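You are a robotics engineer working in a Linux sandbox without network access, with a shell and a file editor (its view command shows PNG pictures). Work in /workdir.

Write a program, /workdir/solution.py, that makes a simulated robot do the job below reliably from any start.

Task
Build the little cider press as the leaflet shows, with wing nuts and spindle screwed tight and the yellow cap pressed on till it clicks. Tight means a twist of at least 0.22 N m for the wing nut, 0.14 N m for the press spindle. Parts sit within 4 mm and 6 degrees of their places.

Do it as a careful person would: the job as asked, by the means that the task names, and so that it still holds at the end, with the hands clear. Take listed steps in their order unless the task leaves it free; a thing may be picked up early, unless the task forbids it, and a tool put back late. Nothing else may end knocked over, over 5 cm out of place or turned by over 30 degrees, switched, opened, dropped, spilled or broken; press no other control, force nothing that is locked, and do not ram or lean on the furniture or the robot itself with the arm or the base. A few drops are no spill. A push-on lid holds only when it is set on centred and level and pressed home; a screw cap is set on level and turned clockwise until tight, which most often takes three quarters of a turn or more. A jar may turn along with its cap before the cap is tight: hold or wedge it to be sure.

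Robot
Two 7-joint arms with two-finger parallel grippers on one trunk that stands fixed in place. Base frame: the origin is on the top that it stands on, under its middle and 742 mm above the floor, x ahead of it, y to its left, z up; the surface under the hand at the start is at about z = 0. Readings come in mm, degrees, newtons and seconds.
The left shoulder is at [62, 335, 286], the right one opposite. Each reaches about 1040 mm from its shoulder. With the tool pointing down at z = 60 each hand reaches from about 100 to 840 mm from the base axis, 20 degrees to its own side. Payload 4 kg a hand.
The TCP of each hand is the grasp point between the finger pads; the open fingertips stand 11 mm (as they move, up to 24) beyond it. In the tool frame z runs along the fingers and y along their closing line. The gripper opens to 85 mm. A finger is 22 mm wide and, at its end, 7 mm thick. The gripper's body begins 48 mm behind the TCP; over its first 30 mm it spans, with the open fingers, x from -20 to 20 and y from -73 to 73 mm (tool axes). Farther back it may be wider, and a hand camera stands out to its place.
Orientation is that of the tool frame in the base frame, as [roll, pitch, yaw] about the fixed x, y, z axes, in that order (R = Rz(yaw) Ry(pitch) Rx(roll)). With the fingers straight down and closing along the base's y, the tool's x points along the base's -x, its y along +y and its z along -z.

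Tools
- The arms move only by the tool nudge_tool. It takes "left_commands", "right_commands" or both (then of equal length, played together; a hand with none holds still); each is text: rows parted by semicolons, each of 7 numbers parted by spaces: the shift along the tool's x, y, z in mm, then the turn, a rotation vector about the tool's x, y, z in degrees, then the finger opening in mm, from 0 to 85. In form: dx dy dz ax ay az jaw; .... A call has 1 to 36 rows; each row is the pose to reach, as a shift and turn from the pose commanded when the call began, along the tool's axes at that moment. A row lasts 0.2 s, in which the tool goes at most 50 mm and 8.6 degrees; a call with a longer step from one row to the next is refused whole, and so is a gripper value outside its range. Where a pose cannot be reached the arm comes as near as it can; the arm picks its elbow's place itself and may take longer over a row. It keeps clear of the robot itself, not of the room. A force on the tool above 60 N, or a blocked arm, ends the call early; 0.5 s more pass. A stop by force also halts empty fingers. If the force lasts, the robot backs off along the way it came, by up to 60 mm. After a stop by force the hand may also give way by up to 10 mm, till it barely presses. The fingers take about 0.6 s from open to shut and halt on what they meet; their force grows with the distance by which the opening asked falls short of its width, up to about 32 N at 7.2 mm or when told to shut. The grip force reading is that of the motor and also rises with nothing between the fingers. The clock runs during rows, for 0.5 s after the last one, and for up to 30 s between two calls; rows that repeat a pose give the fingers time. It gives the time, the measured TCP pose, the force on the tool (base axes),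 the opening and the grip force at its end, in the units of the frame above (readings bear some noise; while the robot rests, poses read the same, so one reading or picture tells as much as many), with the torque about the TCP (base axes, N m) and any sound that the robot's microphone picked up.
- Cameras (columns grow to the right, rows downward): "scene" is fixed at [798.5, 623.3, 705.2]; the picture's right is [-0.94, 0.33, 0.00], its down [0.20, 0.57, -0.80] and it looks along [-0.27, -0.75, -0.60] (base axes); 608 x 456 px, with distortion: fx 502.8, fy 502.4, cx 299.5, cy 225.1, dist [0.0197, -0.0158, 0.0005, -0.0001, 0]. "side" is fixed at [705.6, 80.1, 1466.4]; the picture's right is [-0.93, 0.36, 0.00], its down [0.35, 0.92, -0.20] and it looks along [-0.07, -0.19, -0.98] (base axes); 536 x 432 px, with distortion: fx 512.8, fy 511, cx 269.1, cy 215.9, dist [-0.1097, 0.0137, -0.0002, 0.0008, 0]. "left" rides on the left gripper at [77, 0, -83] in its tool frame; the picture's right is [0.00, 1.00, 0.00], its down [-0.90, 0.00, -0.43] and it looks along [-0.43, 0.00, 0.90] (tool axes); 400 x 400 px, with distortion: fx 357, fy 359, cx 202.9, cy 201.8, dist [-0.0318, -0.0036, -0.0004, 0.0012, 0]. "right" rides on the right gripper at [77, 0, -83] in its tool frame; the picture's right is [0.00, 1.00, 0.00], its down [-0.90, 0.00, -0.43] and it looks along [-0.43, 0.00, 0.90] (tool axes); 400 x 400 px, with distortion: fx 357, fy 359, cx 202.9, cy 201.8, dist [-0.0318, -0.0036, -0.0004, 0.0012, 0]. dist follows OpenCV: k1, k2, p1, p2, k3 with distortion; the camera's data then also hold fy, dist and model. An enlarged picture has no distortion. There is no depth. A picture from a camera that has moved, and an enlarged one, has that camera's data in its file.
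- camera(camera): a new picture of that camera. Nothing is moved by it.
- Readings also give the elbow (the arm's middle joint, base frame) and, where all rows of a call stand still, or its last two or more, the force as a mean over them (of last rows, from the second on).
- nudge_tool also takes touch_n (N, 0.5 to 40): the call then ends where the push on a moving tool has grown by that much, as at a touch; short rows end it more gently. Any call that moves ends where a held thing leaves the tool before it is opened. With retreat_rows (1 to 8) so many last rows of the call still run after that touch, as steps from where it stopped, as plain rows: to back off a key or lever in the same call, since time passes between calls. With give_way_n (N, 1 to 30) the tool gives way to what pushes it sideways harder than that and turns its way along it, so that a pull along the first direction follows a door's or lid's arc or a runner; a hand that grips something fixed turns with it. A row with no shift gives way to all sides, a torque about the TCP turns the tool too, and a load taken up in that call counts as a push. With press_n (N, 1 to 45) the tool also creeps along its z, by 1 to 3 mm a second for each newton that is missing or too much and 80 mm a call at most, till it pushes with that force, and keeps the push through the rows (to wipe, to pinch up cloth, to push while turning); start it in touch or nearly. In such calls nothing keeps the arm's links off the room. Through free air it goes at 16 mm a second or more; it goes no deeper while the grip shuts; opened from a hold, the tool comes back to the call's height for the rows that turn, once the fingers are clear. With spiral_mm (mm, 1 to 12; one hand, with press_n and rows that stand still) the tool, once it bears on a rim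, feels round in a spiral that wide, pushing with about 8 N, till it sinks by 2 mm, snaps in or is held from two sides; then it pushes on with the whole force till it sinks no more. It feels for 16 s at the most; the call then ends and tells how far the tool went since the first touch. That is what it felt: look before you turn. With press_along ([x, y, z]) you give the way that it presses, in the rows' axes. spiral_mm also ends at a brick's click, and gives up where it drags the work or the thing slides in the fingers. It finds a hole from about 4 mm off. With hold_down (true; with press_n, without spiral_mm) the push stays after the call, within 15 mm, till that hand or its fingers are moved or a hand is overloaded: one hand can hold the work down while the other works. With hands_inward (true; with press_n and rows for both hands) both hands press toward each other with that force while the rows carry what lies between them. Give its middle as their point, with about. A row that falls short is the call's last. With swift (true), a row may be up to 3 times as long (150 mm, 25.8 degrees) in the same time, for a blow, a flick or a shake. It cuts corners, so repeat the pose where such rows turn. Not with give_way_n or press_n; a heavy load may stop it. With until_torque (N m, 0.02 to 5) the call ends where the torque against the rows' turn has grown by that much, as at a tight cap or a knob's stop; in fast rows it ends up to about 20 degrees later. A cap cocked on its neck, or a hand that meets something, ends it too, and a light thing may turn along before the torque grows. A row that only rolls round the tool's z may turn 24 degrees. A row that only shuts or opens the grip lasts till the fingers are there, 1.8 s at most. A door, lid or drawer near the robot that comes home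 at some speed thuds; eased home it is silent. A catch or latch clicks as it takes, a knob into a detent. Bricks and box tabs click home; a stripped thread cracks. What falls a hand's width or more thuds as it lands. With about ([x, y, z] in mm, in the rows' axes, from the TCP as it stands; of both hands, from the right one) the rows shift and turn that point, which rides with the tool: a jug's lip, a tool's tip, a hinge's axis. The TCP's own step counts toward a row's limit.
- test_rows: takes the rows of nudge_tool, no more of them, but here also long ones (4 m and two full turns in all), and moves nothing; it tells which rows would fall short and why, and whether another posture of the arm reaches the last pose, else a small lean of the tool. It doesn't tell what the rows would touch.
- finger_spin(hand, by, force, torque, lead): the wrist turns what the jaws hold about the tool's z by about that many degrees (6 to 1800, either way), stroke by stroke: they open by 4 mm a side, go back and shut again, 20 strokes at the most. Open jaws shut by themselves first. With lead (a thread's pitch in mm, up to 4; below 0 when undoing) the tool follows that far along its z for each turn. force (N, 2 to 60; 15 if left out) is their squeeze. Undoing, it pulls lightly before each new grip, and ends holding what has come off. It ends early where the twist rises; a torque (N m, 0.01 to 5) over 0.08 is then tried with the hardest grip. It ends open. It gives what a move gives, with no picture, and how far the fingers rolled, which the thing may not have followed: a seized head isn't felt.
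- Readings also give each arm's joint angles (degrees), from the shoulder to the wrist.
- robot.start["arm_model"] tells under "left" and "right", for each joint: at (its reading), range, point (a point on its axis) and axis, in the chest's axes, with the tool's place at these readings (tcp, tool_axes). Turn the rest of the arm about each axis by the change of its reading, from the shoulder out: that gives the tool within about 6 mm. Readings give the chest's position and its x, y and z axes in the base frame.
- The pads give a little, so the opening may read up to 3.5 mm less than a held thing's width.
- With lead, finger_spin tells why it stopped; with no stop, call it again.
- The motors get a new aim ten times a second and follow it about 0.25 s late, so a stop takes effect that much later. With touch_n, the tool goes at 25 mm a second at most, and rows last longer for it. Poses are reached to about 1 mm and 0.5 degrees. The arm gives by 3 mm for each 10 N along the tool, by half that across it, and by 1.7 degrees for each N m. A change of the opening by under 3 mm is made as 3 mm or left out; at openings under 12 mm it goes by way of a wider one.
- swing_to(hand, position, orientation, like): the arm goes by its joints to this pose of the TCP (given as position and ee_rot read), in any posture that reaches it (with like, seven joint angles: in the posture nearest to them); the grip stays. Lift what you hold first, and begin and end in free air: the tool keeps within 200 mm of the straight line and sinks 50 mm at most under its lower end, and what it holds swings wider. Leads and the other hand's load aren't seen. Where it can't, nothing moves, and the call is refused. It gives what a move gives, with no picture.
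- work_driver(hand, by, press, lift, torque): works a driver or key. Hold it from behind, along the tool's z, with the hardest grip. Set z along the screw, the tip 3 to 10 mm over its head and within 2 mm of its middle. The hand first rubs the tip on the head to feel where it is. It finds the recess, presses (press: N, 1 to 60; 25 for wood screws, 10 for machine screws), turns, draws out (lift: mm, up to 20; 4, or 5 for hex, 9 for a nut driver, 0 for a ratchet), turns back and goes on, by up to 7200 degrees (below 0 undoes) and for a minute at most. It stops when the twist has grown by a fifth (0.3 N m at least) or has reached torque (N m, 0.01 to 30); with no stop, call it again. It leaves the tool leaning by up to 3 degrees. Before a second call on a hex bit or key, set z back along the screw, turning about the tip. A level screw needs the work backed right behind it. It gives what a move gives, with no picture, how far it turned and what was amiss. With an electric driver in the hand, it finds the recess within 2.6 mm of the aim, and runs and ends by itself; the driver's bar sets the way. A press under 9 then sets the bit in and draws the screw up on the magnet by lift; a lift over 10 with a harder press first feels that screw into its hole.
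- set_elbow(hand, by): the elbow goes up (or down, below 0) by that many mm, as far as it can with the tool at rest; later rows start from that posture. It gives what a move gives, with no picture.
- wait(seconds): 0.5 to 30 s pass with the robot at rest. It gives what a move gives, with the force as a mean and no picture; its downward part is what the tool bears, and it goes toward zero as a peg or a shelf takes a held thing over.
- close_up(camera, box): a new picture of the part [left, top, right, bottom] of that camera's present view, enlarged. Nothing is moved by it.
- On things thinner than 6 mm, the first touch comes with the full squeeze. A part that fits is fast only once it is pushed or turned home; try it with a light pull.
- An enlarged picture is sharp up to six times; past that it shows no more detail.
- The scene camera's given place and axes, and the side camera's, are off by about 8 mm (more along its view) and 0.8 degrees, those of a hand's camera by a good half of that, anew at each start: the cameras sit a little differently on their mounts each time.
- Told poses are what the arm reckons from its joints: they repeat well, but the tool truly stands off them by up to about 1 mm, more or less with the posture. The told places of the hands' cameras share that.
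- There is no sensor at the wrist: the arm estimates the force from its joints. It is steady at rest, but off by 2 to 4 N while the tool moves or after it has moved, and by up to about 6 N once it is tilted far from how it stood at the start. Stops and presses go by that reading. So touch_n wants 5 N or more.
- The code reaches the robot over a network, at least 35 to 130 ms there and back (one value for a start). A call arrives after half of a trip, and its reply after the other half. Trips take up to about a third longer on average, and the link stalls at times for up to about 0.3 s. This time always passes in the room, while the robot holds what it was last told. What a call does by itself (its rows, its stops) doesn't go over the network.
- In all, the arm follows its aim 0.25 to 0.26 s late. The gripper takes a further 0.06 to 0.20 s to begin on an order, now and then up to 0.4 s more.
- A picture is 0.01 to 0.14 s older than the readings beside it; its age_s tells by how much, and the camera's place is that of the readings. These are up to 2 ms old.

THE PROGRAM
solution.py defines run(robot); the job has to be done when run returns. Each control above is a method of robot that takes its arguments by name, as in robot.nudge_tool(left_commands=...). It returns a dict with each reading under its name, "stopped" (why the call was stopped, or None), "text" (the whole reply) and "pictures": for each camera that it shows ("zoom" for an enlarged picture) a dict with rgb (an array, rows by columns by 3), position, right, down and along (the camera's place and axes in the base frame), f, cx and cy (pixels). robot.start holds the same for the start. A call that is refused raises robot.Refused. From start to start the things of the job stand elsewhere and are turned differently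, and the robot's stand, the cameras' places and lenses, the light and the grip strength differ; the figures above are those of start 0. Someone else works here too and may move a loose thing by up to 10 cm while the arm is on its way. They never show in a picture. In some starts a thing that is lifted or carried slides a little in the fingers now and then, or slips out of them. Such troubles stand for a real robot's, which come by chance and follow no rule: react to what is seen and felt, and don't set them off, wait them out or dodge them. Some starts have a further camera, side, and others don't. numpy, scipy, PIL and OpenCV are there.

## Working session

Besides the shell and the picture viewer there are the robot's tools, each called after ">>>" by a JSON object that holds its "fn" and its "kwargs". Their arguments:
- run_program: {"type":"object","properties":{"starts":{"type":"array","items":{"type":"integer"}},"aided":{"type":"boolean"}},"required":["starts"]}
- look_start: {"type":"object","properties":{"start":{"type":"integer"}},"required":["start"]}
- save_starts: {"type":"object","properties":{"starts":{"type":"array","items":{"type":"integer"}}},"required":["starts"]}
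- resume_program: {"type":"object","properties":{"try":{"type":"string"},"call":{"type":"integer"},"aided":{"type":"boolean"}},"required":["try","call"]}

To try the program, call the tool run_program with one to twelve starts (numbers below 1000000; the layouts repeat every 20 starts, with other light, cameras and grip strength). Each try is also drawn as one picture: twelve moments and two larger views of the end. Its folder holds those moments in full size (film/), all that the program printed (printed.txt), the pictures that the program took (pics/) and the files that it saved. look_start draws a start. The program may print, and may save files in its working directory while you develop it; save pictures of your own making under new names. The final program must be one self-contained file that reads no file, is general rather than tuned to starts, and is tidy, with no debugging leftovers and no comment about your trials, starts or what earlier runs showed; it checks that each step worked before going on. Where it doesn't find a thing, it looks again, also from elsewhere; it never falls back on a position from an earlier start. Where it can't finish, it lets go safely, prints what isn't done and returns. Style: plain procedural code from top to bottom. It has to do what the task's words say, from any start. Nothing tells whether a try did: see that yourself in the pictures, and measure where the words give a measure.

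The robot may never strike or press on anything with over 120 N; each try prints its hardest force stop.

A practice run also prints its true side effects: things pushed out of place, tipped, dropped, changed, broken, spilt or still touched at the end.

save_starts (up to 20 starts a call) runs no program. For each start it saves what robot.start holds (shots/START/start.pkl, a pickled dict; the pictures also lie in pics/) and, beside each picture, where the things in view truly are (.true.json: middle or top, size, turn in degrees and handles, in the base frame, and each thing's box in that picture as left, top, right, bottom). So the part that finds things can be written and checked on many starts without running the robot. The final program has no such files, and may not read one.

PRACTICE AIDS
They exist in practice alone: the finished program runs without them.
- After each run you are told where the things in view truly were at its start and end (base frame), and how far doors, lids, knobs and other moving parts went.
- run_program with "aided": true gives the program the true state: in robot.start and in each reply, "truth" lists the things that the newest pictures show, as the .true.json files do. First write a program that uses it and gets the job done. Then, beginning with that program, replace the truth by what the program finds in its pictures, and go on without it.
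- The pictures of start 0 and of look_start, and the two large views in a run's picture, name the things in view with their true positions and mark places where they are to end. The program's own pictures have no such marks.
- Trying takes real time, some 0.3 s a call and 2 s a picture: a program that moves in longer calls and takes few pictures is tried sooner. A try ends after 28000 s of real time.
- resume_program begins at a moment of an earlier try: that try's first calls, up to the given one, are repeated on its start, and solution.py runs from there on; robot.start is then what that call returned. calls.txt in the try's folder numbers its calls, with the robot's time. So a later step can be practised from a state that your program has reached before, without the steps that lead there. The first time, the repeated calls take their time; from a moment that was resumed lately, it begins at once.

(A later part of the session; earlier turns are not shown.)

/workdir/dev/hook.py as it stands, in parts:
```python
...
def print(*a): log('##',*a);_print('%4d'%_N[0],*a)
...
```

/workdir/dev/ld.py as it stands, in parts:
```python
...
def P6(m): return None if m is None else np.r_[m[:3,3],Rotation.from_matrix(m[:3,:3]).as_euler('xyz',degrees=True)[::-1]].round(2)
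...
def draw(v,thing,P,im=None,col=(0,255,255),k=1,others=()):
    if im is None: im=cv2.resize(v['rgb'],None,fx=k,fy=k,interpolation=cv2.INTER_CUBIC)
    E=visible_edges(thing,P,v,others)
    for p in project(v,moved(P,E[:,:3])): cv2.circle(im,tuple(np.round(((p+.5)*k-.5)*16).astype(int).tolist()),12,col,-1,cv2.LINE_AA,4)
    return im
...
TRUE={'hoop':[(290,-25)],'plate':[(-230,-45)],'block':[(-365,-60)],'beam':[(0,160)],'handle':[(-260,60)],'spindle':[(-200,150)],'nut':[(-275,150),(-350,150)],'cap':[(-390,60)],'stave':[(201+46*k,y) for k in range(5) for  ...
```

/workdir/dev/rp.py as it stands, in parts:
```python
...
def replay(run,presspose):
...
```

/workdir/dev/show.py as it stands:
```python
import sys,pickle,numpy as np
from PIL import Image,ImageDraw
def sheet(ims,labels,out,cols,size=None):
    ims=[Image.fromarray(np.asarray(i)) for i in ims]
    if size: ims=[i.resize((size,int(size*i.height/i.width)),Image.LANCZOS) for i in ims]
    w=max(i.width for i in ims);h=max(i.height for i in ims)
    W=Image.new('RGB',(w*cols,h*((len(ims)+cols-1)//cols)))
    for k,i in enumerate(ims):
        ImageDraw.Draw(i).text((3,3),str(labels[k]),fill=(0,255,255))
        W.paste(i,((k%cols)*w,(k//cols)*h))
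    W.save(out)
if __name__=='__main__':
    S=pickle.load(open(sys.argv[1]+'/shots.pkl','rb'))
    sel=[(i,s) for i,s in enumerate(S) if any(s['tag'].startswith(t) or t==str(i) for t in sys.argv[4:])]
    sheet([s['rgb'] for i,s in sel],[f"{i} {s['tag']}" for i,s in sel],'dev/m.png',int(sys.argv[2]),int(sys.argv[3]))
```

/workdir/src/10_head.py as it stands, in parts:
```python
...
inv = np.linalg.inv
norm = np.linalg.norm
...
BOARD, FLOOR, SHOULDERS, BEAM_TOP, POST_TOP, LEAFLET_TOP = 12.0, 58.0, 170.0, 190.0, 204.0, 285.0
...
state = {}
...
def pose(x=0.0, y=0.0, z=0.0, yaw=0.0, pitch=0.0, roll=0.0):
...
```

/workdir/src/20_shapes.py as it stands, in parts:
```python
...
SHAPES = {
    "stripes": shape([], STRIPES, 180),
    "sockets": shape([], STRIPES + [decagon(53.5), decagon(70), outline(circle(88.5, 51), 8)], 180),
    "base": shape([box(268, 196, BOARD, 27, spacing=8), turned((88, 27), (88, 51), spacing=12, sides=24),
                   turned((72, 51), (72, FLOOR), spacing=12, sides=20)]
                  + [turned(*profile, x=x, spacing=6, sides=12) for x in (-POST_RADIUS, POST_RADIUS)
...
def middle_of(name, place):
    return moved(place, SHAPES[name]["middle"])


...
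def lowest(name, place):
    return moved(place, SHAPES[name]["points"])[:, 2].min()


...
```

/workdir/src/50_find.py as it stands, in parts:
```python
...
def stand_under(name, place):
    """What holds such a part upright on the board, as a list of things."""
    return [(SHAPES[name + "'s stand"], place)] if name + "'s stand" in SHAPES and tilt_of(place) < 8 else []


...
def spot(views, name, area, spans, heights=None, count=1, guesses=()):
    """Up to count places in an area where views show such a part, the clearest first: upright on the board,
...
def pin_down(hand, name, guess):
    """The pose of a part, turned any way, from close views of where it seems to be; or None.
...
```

```bash
cd /workdir; cat dev/t80.py; cat dev/ld.py; sed -n 584,722p solution.py
```

```text
# false stave candidates in the fruitless searches of clean runs
import sys
exec(open('dev/rp.py').read())
exec('\n'.join(open(f).read() for f in sorted(glob.glob(sys.argv[1]+'/*.py'))))
_c=clearest;Q=[]
def clearest(*a):
    r=_c(*a);Q.append(r);return r
def centre(vs):
    A=np.zeros((3,3));b=np.zeros(3)
    for v in vs:
        r=v['pose'][:3,:3]@np.r_[(200-v['centre'])/v['f'],1];r/=norm(r);N=np.eye(3)-np.outer(r,r);A+=N;b+=N@v['pose'][:3,3]
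    return np.linalg.solve(A,b)
for run,groups in (('35_79',[(601,604,607,610),(613,616,619,622),(625,628,631,638),(655,658,661,664),(401,404,407,410),(431,434,437,440),(366,369,372,375)]),('37_100',[(456,459,462,465),(486,489,492,495),(498,501,504,511)])):
    V=replay(run,pose(455,-145,0,-90));press=state['right']['press']
    for n,ps in TRUE.items():
        for p in ps:
            pl=press@pose(*p,BOARD,90*(n=='stave'))
            if n!='stave': state['found'][n].append(pl)
            state['stands']+=stand_under(n,pl)
    state['built']+=[('stave',pose(yaw=y)@pose(60,0,38,90)) for y in range(0,360,36)]
    for ns in groups:
        vs=[V(k,'right') for k in ns];c=centre(vs);spot(vs,'stave',pose(*c[:2]),(140,140),[0,BOARD,27],2)
        print(run,ns[0],[(round(float(q),2),middle_of('stave',p).round().tolist(),round(float(p[2,0]),1)) for p,q in Q[-1]],flush=True)
if sys.argv[1]=='src':
    tag,S,vs,near,P=pickle.load(open('dev/cases.pkl','rb'))[20];state.clear();state.update(S);t=time.time()
    vs=[dict(v,image=60*np.log(cv2.GaussianBlur(v['rgb'].astype(np.float32),(0,0),.8)+40),fingers=[(finger_shape(v['width']),v['tool'])],slant=1.1) for v in vs]
    tops={round(moved(place,part["corners"])[:,2].max()) for thing,place in standing('left') for part in thing["solids"]}
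    G=spot(vs,'stave',state['left']['press'],(135,100),[t for t in tops if t>30],2);print('on press',[round(norm(middle_of('stave',g)-middle_of('stave',P)),1) for g in G],round(time.time()-t),'s')
import pickle,sys,glob,numpy as np,time,re
exec('\n'.join(open(f).read() for f in sorted(glob.glob('src/*.py'))))
from show import sheet
np.set_printoptions(suppress=True,precision=2,linewidth=200)
def P6(m): return None if m is None else np.r_[m[:3,3],Rotation.from_matrix(m[:3,:3]).as_euler('xyz',degrees=True)[::-1]].round(2)
def rd(p):
    out=[]
    with open(p,'rb') as f:
        while 1:
            try: out.append(pickle.load(f))
            except EOFError: return out
def rdir(n):
    n=str(n).split('_');return sorted(glob.glob(f'runs/{int(n[0]):03d}_start'+(n[1] if n[1:] else '*')))[0]
class views:
    "lazy: views('22_0')[i] or [a:b]"
    def __init__(s,n):
        import os
        s.p=rdir(n)+'/views.pkl';ix='dev/ix_%s.pkl'%os.path.basename(rdir(n));s.c={}
        if os.path.exists(ix): s.o=pickle.load(open(ix,'rb'))
        else:
            s.o=[]
            with open(s.p,'rb') as f:
                while 1:
                    t=f.tell()
                    try: pickle.load(f);s.o.append(t)
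                    except (EOFError,pickle.UnpicklingError): break
            pickle.dump(s.o,open(ix,'wb'))
    def __len__(s): return len(s.o)
    def __getitem__(s,i):
        if isinstance(i,slice): return [s[k] for k in range(*i.indices(len(s)))]
        if i not in s.c:
            if len(s.c)>40: s.c.clear()
            with open(s.p,'rb') as f: f.seek(s.o[i]);v=pickle.load(f)
            v['image']=60*np.log(cv2.GaussianBlur(v['rgb'].astype(np.float32),(0,0),.8)+40);v['fingers']=[(finger_shape(v['width']),v['tool'])];v['slant']=1.1
            s.c[i]=v
        return s.c[i]
def draw(v,thing,P,im=None,col=(0,255,255),k=1,others=()):
    if im is None: im=cv2.resize(v['rgb'],None,fx=k,fy=k,interpolation=cv2.INTER_CUBIC)
    E=visible_edges(thing,P,v,others)
    for p in project(v,moved(P,E[:,:3])): cv2.circle(im,tuple(np.round(((p+.5)*k-.5)*16).astype(int).tolist()),12,col,-1,cv2.LINE_AA,4)
    return im
def setup(n):
    "state as after find_press, from an old run"
    st=pickle.load(open(rdir(n)+'/state.pkl','rb'))
    state.clear();state.update(built=[("base",np.eye(4))],shunned=[("table",np.eye(4))]+[("leaflet's space",pose(x)) for x in(-250,250)],found={k:[] for k in PARTS},stands=[],trail=None,sounds='',searches=0)
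    for h in HANDS:
        a=st[h];p=a['press']
        if p[:2,1]@p[:2,3]<0: a['press']=p@pose(yaw=180)
        a['load']=None;state[h]=a
    return st
# board arrangement in the press frame
TRUE={'hoop':[(290,-25)],'plate':[(-230,-45)],'block':[(-365,-60)],'beam':[(0,160)],'handle':[(-260,60)],'spindle':[(-200,150)],'nut':[(-275,150),(-350,150)],'cap':[(-390,60)],'stave':[(201+46*k,y) for k in range(5) for y in(104,172)]}
# ---------------------------------------------------------------- what is known

def note(reply):
    """Keeps the readings of a reply."""
    state["sounds"] += str(reply.get("heard", ""))
    for hand in HANDS:
        if hand + "_position" in reply:
            roll, pitch, yaw = reply[hand + "_ee_rot"]
            state[hand].update(pose=pose(*reply[hand + "_position"], yaw, pitch, roll), width=reply[hand + "_width"],
                               force=np.array(reply.get(hand + "_mean force", reply[hand + "_contact_force"])),
                               torque=np.array(reply[hand + "_ft_torque"]), joints=reply[hand + "_joint angles"])
    return reply


def begin(robot):
    """built and shunned are in the press's frame, which each arm reckons a little differently.
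    found holds the loose parts' places, and trail the point where a part that went astray was last."""
    state.clear()
    state.update(robot=robot, sounds="", built=[], shunned=[], found={name: [] for name in PARTS}, stands=[], trail=None,
                 searches=0, left={}, right={})
    note(robot.start)
    for hand in HANDS:
        arm, lens = state[hand], make_view(robot.start["pictures"][hand])
        mount = inv(arm["pose"]) @ lens["pose"]
        arm.update({"aim": arm["pose"], "jaw": 85, "load": None, "lens": lens, "mount": mount, "told mount": mount})


def standing(hand):
    """The press as far as it is built."""
    return [(body_of(name), state[hand]["press"] @ place) for name, place in state["built"]]


def fixed_things(hand):
    return standing(hand) + [(body_of(name), state[hand]["press"] @ place) for name, place in state["shunned"]]


def loose_parts():
    return [(body_of(name), place) for name, places in state["found"].items() for place in places]


def missing(name):
    """How many parts of a kind are at no known place."""
    in_work = [built for built, _ in state["built"]] + [state[hand]["load"] for hand in HANDS]
    return PARTS[name]["count"] - in_work.count(name) - len(state["found"][name])


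def headway():
    """How high things may stand whose places are not known."""
    if not state["built"]:
        return LEAFLET_TOP
    return BOARD + max([25] + [SHAPES[name]["height"] for name in PARTS if missing(name)])


def points_of(things):
    return np.vstack([np.zeros((0, 3))] + [moved(place, thing["points"]) for thing, place in things])


def held_pose(hand):
    return state[hand]["pose"] @ inv(state[hand]["grip"])


def check_load(hand):
    arm, name = state[hand], state[hand]["load"]
    if name and arm["width"] < 2:
        arm["load"], state["trail"] = None, middle_of(name, held_pose(hand))
        raise Trouble(f"the {name} slipped out of the fingers")


# ---------------------------------------------------------------- what the arms can do

def other_hand(hand):
    return HANDS[1 - HANDS.index(hand)]


def azimuth(hand, place):
    x, y = place[:2, 3] - SHOULDER[hand][:2]
    return np.degrees(np.arctan2(y, x))


def wrist_offset(hand, tool):
    return tool[:3, 3] - HAND_LENGTH * tool[:3, 2] - SHOULDER[hand]


def headroom(hand, tool):
    """How much higher than this pose the tool can go."""
    x, y, z = wrist_offset(hand, tool)
    return max(0.0, np.sqrt(max(0.0, REACH ** 2 - x * x - y * y)) - z)


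def wrist_angles(hand, tool):
    """About how far the last three joints are from their middles at this pose, with the elbow up."""
    x, y, z = wrist_offset(hand, tool)
    stretch = norm([x, y, z])
    bend = np.arccos(np.clip((FOREARM ** 2 + stretch ** 2 - UPPER_ARM ** 2) / (2 * FOREARM * stretch), -1, 1))
    turn = pose(yaw=np.degrees(np.arctan2(y, x)), pitch=np.degrees(np.arccos(z / stretch) + bend)).T @ tool
    return np.degrees(np.arctan2(turn[1, 2], turn[0, 2])), tilt_of(turn), np.degrees(np.arctan2(turn[2, 1], turn[2, 0]))


def wrist_turn(hand, tool):
    return wrist_angles(hand, tool)[2]


def strain(hand, tool):
    """A cost that grows with the tool's lean and towards the limits of the arm, and is BARRED beyond them."""
    offset, lean = wrist_offset(hand, tool), 180 - tilt_of(tool)
    crossing = (offset + SHOULDER[hand])[1] * (1 if hand == "right" else -1)
    cramped = norm(offset) < 265 or norm(offset[:2]) < 150 or offset[0] < 30 or crossing > 100 + offset[0] * 0.6
    if cramped or norm(offset) > REACH or lean > STEEPEST_LEAN:
        return BARRED
    swing, bend, turn = np.abs(wrist_angles(hand, tool))
    if swing > 120 or not 15 < bend < 110 or turn > 158:
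        return BARRED
    return (2 * (lean > 4) + lean / 8 + max(0, norm(offset) - 660, 340 - norm(offset)) / 12
            + (max(0, turn - 70) + max(0, swing - 50)) / 25 + max(0, turn - 135) / 2 + max(0, crossing - 150) / 20)


def nearest_hand(place):
    return min(HANDS, key=lambda hand: strain(hand, downward(*place[:2, 3], 230, azimuth(hand, place)))
               + norm(place[:2, 3] - SHOULDER[hand][:2]) / 1000)


# ---------------------------------------------------------------- moving

def send(hand, poses, jaw=None, **options):
    """Moves the tool through the poses, and keeps track of where it is commanded to be. Gives the reply."""
    arm = state[hand]
    jaw = arm["jaw"] if jaw is None else jaw
    text = "; ".join(" ".join(f"{value:.3f}" for value in [*six_of(inv(arm["aim"]) @ step), jaw]) for step in poses)
    reply = note(state["robot"].nudge_tool(**{hand + "_commands": text}, **options))
    aim, way = poses[-1], poses[-1][:3, 3] - arm["aim"][:3, 3]
    if reply["stopped"] and "touch_n" in options:
        aim = pose(*way * (way @ (arm["pose"] - aim)[:3, 3]) / (way @ way)) @ aim
    elif reply["stopped"] or np.abs(six_of(inv(aim) @ arm["pose"])[3:]).max() > 4:
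        aim = arm["pose"]
    arm.update(aim=aim, jaw=jaw)
    check_load(hand)
    return reply
```

```bash
cd /workdir && sed -n 244,330p solution.py; sed -n 990,1165p solution.py; sed -n 1620,1687p solution.py
```

```text
def body_of(name):
    """The shape that a part has as an obstacle."""
    return SHAPES.get(name + "'s wall", SHAPES[name])


def middle_of(name, place):
    return moved(place, SHAPES[name]["middle"])


def upended(name, place):
    return place @ pose(z=SHAPES[name]["height"], roll=180)


def lowest(name, place):
    return moved(place, SHAPES[name]["points"])[:, 2].min()


def fingertips(width):
    """How far the fingertips stand beyond the TCP at this opening."""
    return -32.6 + np.sqrt(57.0 ** 2 - (width / 2 - 5.6) ** 2)


def finger_shape(width):
    """What the fingers and their links may hide from the camera, in the tool frame."""
    tip, solids = fingertips(width), []
    for side in (-1, 1):
        solids.append(box(24, 10, tip - 40, tip + 1, y=side * (width / 2 + 4.2), spacing=99))
        solids.append(solid(np.r_[oblong(28, 16, tip - 20, y=side * (width / 2 + 8)),
                                  oblong(44, 80, tip - 50, y=side * (width / 2 + 38)),
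                                  oblong(44, 80, tip - 90, y=side * (width / 2 + 38))], 99))
    return shape(solids)


@functools.cache
def hand_shape(width, opening):
    """The room that the hand, its camera and the wrist take while the fingers go from a width to an opening."""
    tip, travel_each = fingertips(width), (opening - width) / 2 - 2
    middle, knuckle = width / 2 + 2 + travel_each / 2, max(30, opening / 2 + 12)
    solids = [solid(np.r_[oblong(40, 2 * knuckle + 40, -48), oblong(40, 146, -78)], 9),
              box(168, 90, -200, -75, 16, spacing=15), turned((52, -370), (52, -200), spacing=25, sides=12)]
    for side in (-1, 1):
        solids.append(box(22, 7.5 + travel_each, tip - 20, tip, y=side * (middle + 3.75), spacing=4))
        solids.append(solid(np.r_[oblong(22, 14 + travel_each, tip - 20, y=side * (middle + 7)),
                                  oblong(40, 40, -48, y=side * knuckle)], 9))
    return shape(solids)


def lowest_of_hand(tool, width=12):
    return moved(tool, hand_shape(width, 85)["points"])[:, 2].min()


def distance_from(thing, points):
    """About the least distance of points in its own frame from a thing; below 0 if one lies inside."""
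    points = points[norm(points - thing["middle"], axis=1) < thing["radius"] + 15]
    return min((points @ part["planes"][:, :3].T + part["planes"][:, 3]).max(axis=1).min(initial=15) for part in thing["solids"])


def clearance(thing, place, things):
    """About the least distance between a thing and others, up to 15 mm."""
    least = 15.0
    for other, at in things:
        relative = inv(at) @ place
        if norm(moved(relative, thing["middle"]) - other["middle"]) < thing["radius"] + other["radius"] + 15:
            least = min(least, distance_from(other, moved(relative, thing["points"])),
                        distance_from(thing, moved(inv(relative), other["points"])))
    return least


def hidden(points, eye, things):
    """Which points the things hide from the eye."""
    result = np.zeros(len(points), bool)
    rays = (points - eye) / norm(points - eye, axis=1, keepdims=True)
    for thing, place in things:
        centre = moved(place, thing["middle"]) - eye
        near = ~result & (centre @ centre - (rays @ centre) ** 2 < thing["radius"] ** 2)
        local, source = moved(inv(place), points[near]), moved(inv(place), eye)
        for part in thing["solids"] if near.any() else ():
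            normals, offsets = part["planes"][:, :3], part["planes"][:, 3] + 0.3
            start, end = local @ normals.T + offsets, normals @ source + offsets
            cross = start / (start - end + 1e-9)
            enter = np.where(start > 0, np.where(end > 0, 2, cross), 0).max(axis=1)
            leave = np.where((end > 0) & (start <= 0), cross, 1).min(axis=1)
            result[near] |= enter < leave
    return result

# ---------------------------------------------------------------- finding the parts

def stand_under(name, place):
    """What holds such a part upright on the board, as a list of things."""
    return [(SHAPES[name + "'s stand"], place)] if name + "'s stand" in SHAPES and tilt_of(place) < 8 else []


def is_possible(name, place):
    """Whether a part could lie so: resting on something, and not inside anything."""
    things = fixed_things("left") + loose_parts() + (state["stands"] if tilt_of(place) > 8 else [])
    room = clearance(body_of(name), place, things)
    core = min(distance_from(thing, moved(inv(at), middle_of(name, place)[None])) for thing, at in things)
    return room > -6.5 and core > 2 and (room < 6 or lowest(name, place) < 35)


def settled(name, place):
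    """The place made exactly level and set on the board if it is nearly so, or else just clear of what is under it."""
    if name in REVERSIBLE and tilt_of(place) > 90:
        place = upended(name, place)
    if tilt_of(place) < 4:
        x, y, z = middle_of(name, place) - SHAPES[name]["middle"]
        place = pose(x, y, BOARD if abs(z - BOARD) < 3.5 else z, yaw_of(place))
    return raised(place, np.clip(-clearance(body_of(name), place, fixed_things("left")), 0, 3))


def judged(views, name, start, freedom):
    """A part's pose refined from a start, and how sure it is. A lying stave has a plain face, unlike the racks' slats."""
    thing, others = SHAPES[name], standing("left") + loose_parts() + stand_under(name, start)
    place, quality = fit(views, thing, start, freedom, (3, 2, 1.2), others)
    if name == "stave" and tilt_of(place) > 8:
        quality -= 0.02 * max(0, mottling(views, thing, place, others) - 10)
    return place, quality * (quality > 0.15 and is_possible(name, place))


def variants(name, place, tipped):
    """Poses that look much like this one from above: spun about the part's own axis, or perhaps tipped or rolled about its top."""
    thing, place = SHAPES[name], upended(name, place) if name in REVERSIBLE and tilt_of(place) > 90 else place
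    if name in THREADS:
        level = pose(*middle_of(name, place), yaw_of(place)) @ pose(*-thing["middle"]) if tilt_of(place) < 12 else place
        return [place] + [level @ pose(yaw=yaw) for yaw in range(0, thing["period"], 15)]
    if name == "stave" and tipped and tilt_of(place) < 25:
        top, angles = pose(z=thing["height"]), range(-12, 13, 4)
        return [place @ top @ pose(pitch=pitch, roll=roll) @ inv(top) for pitch in angles for roll in angles]
    if name == "stave" and tipped:
        top = pose(14 * place[2, 0])
        return [place @ top @ pose(yaw=spin) @ inv(top) for spin in range(-24, 25, 8)]
    return [place]


def clearest(views, name, starts, tipped, count):
    """Up to count different poses of a part, refined from starts, with how sure each is; the surest first."""
    freedom, found = (3, 3, 3, 6, 6, 6) if tipped else (3, 3, 0.1, 0.1, 0.1, 6), []
    for place, quality in sorted((judged(views, name, start, freedom) for start in starts), key=lambda fitted: -fitted[1]):
        if len(found) < count + 2 and all(norm(middle_of(name, place) - middle_of(name, other)) > 20 for other, _ in found):
            tries = [judged(views, name, start, freedom) for start in variants(name, place, tipped)]
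            found.append(max(tries + [(place, quality)], key=lambda fitted: fitted[1]))
    return sorted(found, key=lambda fitted: -fitted[1])[:count]


def spot(views, name, area, spans, heights=None, count=1, guesses=()):
    """Up to count places in an area where views show such a part, the clearest first: upright on the board,
    or else turned any way, with its lowest point at or between some heights."""
    thing, others, starts = SHAPES[name], standing("left") + loose_parts(), list(guesses)
    step = 2.5 if name == "beam" else np.clip(thing["radius"] / 16, 1.5, 2.5 if heights else 1.5)
    if not heights or name in RESTS:
        turns = resting_turns(name, heights) if heights else upright_turns(thing, BOARD, step)
        starts += sweep(views, thing, turns, area, spans, step, 0, 150 if count > 2 else 80, others, 6.5)
    if heights and name not in ("nut", "cap"):
        turns = any_turns(name, min(heights), step)
        starts += sweep(views, thing, turns, area, spans, step, np.ptp(heights) + 10, 150, others)
    found = clearest(views, name, starts, bool(heights), count)
    return [place for place, quality in found if quality > max(0.22 if heights else 0.17, 0.5 * found[0][1])]


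def find_leaflet(side):
    """Keeps the hands out of all the space behind one side of the press, or just off the leaflet if it shows clearly."""
    area, thing = state["left"]["press"] @ pose(170 * side, -220), SHAPES["leaflet"]
    state["shunned"] = [(name, place) for name, place in state["shunned"] if place[0, 3] * side >= 0]
    views = look_around(use(nearest_hand(area)), area[:3, 3] + [0, 0, 60], 270, 4)
    starts = sweep(views, thing, [(np.eye(4), np.arange(-40, 41))], area, (240, 140), 6, most=20, apart=30)
    place, quality = best_fit(views, thing, starts, (8, 8, 2, 1, 1, 2), reaches=(12, 8, 6, 4, 3))
    if quality > 0.45:
        state["shunned"] = [("table", np.eye(4)), ("leaflet", inv(state["left"]["press"]) @ place)]


def survey():
    """Looks over the board on both sides of the press, and then closer at the parts of which there are several.
    The leaflet stands behind the side that is free of staves."""
    press, views = state["left"]["press"], []
    stations = [press @ pose(along, 60, BOARD) for along in (-340, -120, 120, 340)]
    for hand in sorted(HANDS, key=is_parked):
        for station in (station for station in stations if nearest_hand(station) == hand):
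            for turn in (-30, 30):
                tool = viewpoint(hand, station[:3, 3], azimuth(hand, station) + turn, 430, 15)
                if strain(hand, tool) < BARRED:
                    views += look_from(hand, tool)
    for name in sorted(PARTS, key=lambda name: (PARTS[name]["count"], -SHAPES[name]["radius"])):
        count = PARTS[name]["count"]
        places = spot(views, name, press @ pose(y=60), (480, 210), count=count)
        if count > 1 and places:
            group = np.mean([middle_of(name, place) for place in places if gap(place, places[0]) < 200], axis=0)
            close = look_around(nearest_hand(pose(*group)), group + [0, 0, SHAPES[name]["height"] / 4], 135, 3 + count // 4, 6)
            places = spot(close, name, pose(*group[:2]), (150, 150), count=count, guesses=places) or places
        state["found"][name] = sorted((settled(name, place) for place in places), key=lambda place: gap(place, press))
        state["stands"] += [stand for place in state["found"][name] for stand in stand_under(name, place)]
    if state["found"]["stave"]:
        find_leaflet(-np.sign(sum((inv(press) @ place)[0, 3] for place in state["found"]["stave"])))


def pin_down(hand, name, guess):
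    """The pose of a part, turned any way, from close views of where it seems to be; or None.
    On the press, whose own edges may pass for it, it has to show more clearly."""
    thing, starts = SHAPES[name], [guess]
    views = look_around(hand, middle_of(name, guess), thing["radius"] + 15, 3, 6)
    step = np.clip(thing["radius"] / 16, 1.0, 2.5)
    if views and thing["radius"] < 60:
        turns = any_turns(name, lowest(name, guess) - 6, step)
        starts += sweep(views, thing, turns, pose(*middle_of(name, guess)[:2]), (12, 12), step, 12, 30, standing(hand))
    place, quality = clearest(views, name, starts, True, 1)[0]
    return settled(name, place) if quality > (0.56 if lowest(name, place) > 22 else 0.45) else None


def search(name, point, rejected):
    """Looks round a point for a missing part: upright on the board, lying low, or on the press.
    Tells whether it found one, which then comes first among those found."""
    hand, area, press = nearest_hand(pose(*point)), pose(*point[:2]), state["left"]["press"]
    tops = {round(moved(place, part["corners"])[:, 2].max()) for thing, place in standing(hand) for part in thing["solids"]}
    stages = [(area, (140, 140), None), (area, (140, 140), [0, BOARD, 27])]
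    stages += [(press, (135, 100), [top for top in tops if top > 30])] * int(gap(area, press) < 150)
    views = look_around(hand, np.r_[point[:2], 25 * len(stages) - 25], 175, 4, 6)
    state["searches"] += 1
    for area, spans, heights in stages:
        if area is press and PARTS[name]["home"] > 100:
            views = look_around(hand, moved(press, np.array([0, 0, BEAM_TOP])), 175, 4, 6)
        for guess in spot(views, name, area, spans, heights, 2 if heights else 1) if views else ():
            if all(norm(middle_of(name, guess) - middle) > 8 for middle in rejected):
                place = pin_down(hand, name, guess)
                if place is not None:
                    state["found"][name].insert(0, place)
                    return True
                rejected.append(middle_of(name, guess))
    return False


def whereabouts(name):
    """The next place to try for a part, or None. One that has gone astray is searched for outwards from its trail,
    and all over the table once no other of its kind is left."""
    press, trail, places = state["left"]["press"], state["trail"], state["found"][name]
    if missing(name) and (trail is not None or not places):
        points = [moved(press, np.array([x, y, 0])) for x in range(-400, 401, 200) for y in (-200, -20, 150)]
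        points.sort(key=lambda point: gap(pose(*point), press if trail is None else pose(*trail)))
        points, rejected = [trail] * (trail is not None) + points, []
        for point in points[:5] if places else points:
            if state["searches"] >= MOST_SEARCHES or search(name, point, rejected):
                break
    state["trail"] = None
    return places.pop(0) if places else None


def inspect(hand, name, guess):
    """The exact pose of a part from a close look at where it should be, or None."""
    thing, middle, lying = SHAPES[name], middle_of(name, guess), tilt_of(guess) > 1
    views, area = [look(hand, middle, thing["radius"] + 12)], pose(*middle[:2])
    yaws = np.arange(-30, 31, 5) if thing["period"] or lying else [0]
    starts = [guess] + sweep(views, thing, [(inv(area) @ guess, yaws)], area, (14, 14), 0.7, most=2)
    freedom = (2, 2, 1.5, 1, 1, 3) if lying else (3, 3, 0.1, 0.1, 0.1, 4 * bool(thing["period"]))
    others = standing(hand) + loose_parts() + stand_under(name, guess)
    place, quality = best_fit(views, thing, starts, freedom, others=others)
    if name in THREADS and not lying:
        place, quality = best_fit(views, thing, variants(name, place, False), freedom, others=others)
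        place = place @ pose(yaw=wrapped(yaw_of(inv(guess) @ place), thing["period"]) - yaw_of(inv(guess) @ place))
    return place if quality > 0.45 else None


# ---------------------------------------------------------------- choosing a grip
# A grip is the tool's pose in the part's frame. Goals are pairs of a cost and a pose in the press's frame.
# ---------------------------------------------------------------- the job

def homes(name, centre, yaw=0.0, cost=0.0):
    """The goals at which a part is home on the upright through a pose, at all the yaws that serve."""
    period = 30 if name == "nut" else SHAPES[name]["period"] or 30
    return [(cost, pose(*centre[:2, 3], PARTS[name]["home"], yaw + turn)) for turn in range(0, 360, period)]


def mount(name, goals, make_fast=see_home):
    """Fetches a part, sets it in at one of the goals and makes it fast. Gives its place in the press's frame."""
    failed = []
    for _ in range(14):
        try:
            for hand in HANDS:
                set_down(hand, goals)
            guess = whereabouts(name)
            if guess is None:
                break
            hand = fetch(name, guess, goals, failed)
            arm = state[hand]
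            goal = best_goal(hand, name, arm["pinch"], arm["grip"], goals)[1]
            if goal is None:
                raise Trouble(f"the {name} needs another grip")
            state["sounds"] = ""
            insert(hand, goal)
            place = make_fast(hand, name, inv(arm["press"]) @ goal)
            state.update(trail=None, built=state["built"] + [(name, place)])
            return place
        except Trouble as trouble:
            print(f"Trying again: {trouble}.")
    raise Failure(f"the {name} could not be mounted")


def build():
    centre = np.eye(4)
    find_press()
    survey()
    sockets = [pose(yaw=yaw) @ pose(STAVE_RADIUS, yaw=90) for yaw in (180, 216, 252, 144, 288, 108, 324, 0, 72, 36)]
    while sockets:
        goals = [goal for rank, socket in enumerate(sockets) for goal in homes("stave", socket, yaw_of(socket), 4 * rank)]
        stave = mount("stave", goals)
        sockets = [socket for socket in sockets if gap(socket, stave) > 10]
    mount("hoop", homes("hoop", centre))
    plate = mount("plate", homes("plate", centre))
    mount("block", homes("block", plate))
    beam = mount("beam", homes("beam", centre))
    for post in (pose(-POST_RADIUS), pose(POST_RADIUS)):
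        mount("nut", homes("nut", post), screw_down)
    spindle = mount("spindle", homes("spindle", beam), screw_down)
    mount("handle", homes("handle", spindle, wrapped(yaw_of(spindle), 90)))
    mount("cap", homes("cap", spindle), press_on)


def run(robot):
    begin(robot)
    try:
        build()
    except (Failure, robot.Refused) as trouble:
        print(f"Stopped: {trouble}.")
    for step, hand in itertools.product((set_down, park), HANDS):
        try:
            step(hand)
        except (Trouble, robot.Refused) as trouble:
            print(f"The {hand} hand could not clear up: {trouble}.")
    built = [name for name, _ in state["built"]]
    undone = [f"{name} ({built.count(name)} of {part['count']} mounted)"
              for name, part in PARTS.items() if built.count(name) < part["count"]]
    print("Not done: " + ", ".join(undone) + "." if undone else "The press is built.")
```

```bash
cd /workdir && cat > dev/t81.py <<'E'
# start 101: stave on the table strip beside the board
exec(open('dev/rp.py').read())
V=replay('38_101',pose(455,-145,0,-90));press=state['right']['press']
for n,ps in TRUE.items():
    for p in ps:
        pl=press@pose(*p,BOARD,90*(n=='stave'))
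        if n!='stave': state['found'][n].append(pl)
        state['stands']+=stand_under(n,pl)
state['built']+=[('stave',pose(yaw=y)@pose(60,0,38,90)) for y in range(0,360,36) if y!=36]
def centre(vs):
    A=np.zeros((3,3));b=np.zeros(3)
    for v in vs:
        r=v['pose'][:3,:3]@np.r_[(200-v['centre'])/v['f'],1];r/=norm(r);N=np.eye(3)-np.outer(r,r);A+=N;b+=N@v['pose'][:3,3]
    return np.linalg.solve(A,b)
vs=[V(k,'right') for k in (353,356,359,362)];c=centre(vs);print(c)
G=spot(vs,'stave',pose(*c[:2]),(140,140),[0,BOARD,27],2)
for g in G: print(middle_of('stave',g),P6(g),lowest('stave',g))
close=[V(k,'right') for k in (365,368,371)];print(centre(close))
look_around=lambda*a:close
P=pin_down('right','stave',G[0]);print(middle_of('stave',P),P6(P),lowest('stave',P),'press frame',middle_of('stave',inv(press)@P))
pickle.dump((dict(state),P),open('dev/s101.pkl','wb'))
sheet([draw(v,SHAPES['stave'],P) for v in close])
E
awk '$2>600 && $2<645 && $4=="close_up"' runs/038_start101/calls.txt; cat dev/show.py; timeout 500 python3 dev/t81.py
```

```text
341 608.7 s close_up
347 615.2 s close_up
353 629.7 s close_up
356 634.1 s close_up
359 638.7 s close_up
362 643.1 s close_up
import sys,pickle,numpy as np
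from PIL import Image,ImageDraw
def sheet(ims,labels,out,cols,size=None):
    ims=[Image.fromarray(np.asarray(i)) for i in ims]
    if size: ims=[i.resize((size,int(size*i.height/i.width)),Image.LANCZOS) for i in ims]
    w=max(i.width for i in ims);h=max(i.height for i in ims)
    W=Image.new('RGB',(w*cols,h*((len(ims)+cols-1)//cols)))
    for k,i in enumerate(ims):
        ImageDraw.Draw(i).text((3,3),str(labels[k]),fill=(0,255,255))
        W.paste(i,((k%cols)*w,(k//cols)*h))
    W.save(out)
if __name__=='__main__':
    S=pickle.load(open(sys.argv[1]+'/shots.pkl','rb'))
    sel=[(i,s) for i,s in enumerate(S) if any(s['tag'].startswith(t) or t==str(i) for t in sys.argv[4:])]
    sheet([s['rgb'] for i,s in sel],[f"{i} {s['tag']}" for i,s in sel],'dev/m.png',int(sys.argv[2]),int(sys.argv[3]))
right True [ 456.48 -144.53    0.    -90.06    0.      0.  ]
left True [ 454.44 -144.46    0.    -89.91    0.      0.  ]
[ 710.68 -405.89   21.45]
[ 685.71 -407.77    5.88] [ 686.33 -460.27    5.9     0.67   16.42  -90.03] -4.056238264389408
[ 622.76 -226.44   36.32] [ 622.61 -278.94   35.81  179.91   -6.96   89.44] 28.111337110432764
[ 686.17 -407.71    3.88]
[ 686.79 -407.76    6.38] [ 686.19 -355.26    6.18 -179.35    0.77  -89.79] 0.0 press frame [262.97 230.59   6.38]Traceback (most recent call last):
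  File "/workdir/dev/t81.py", line 22, in <module>
    sheet([draw(v,SHAPES['stave'],P) for v in close])
    ~~~~~^^^^^^^^^^^^^^^^^^^^^^^^^^^^^^^^^^^^^^^^^^^^
TypeError: sheet() missing 3 required positional arguments: 'labels', 'out', and 'cols'
```

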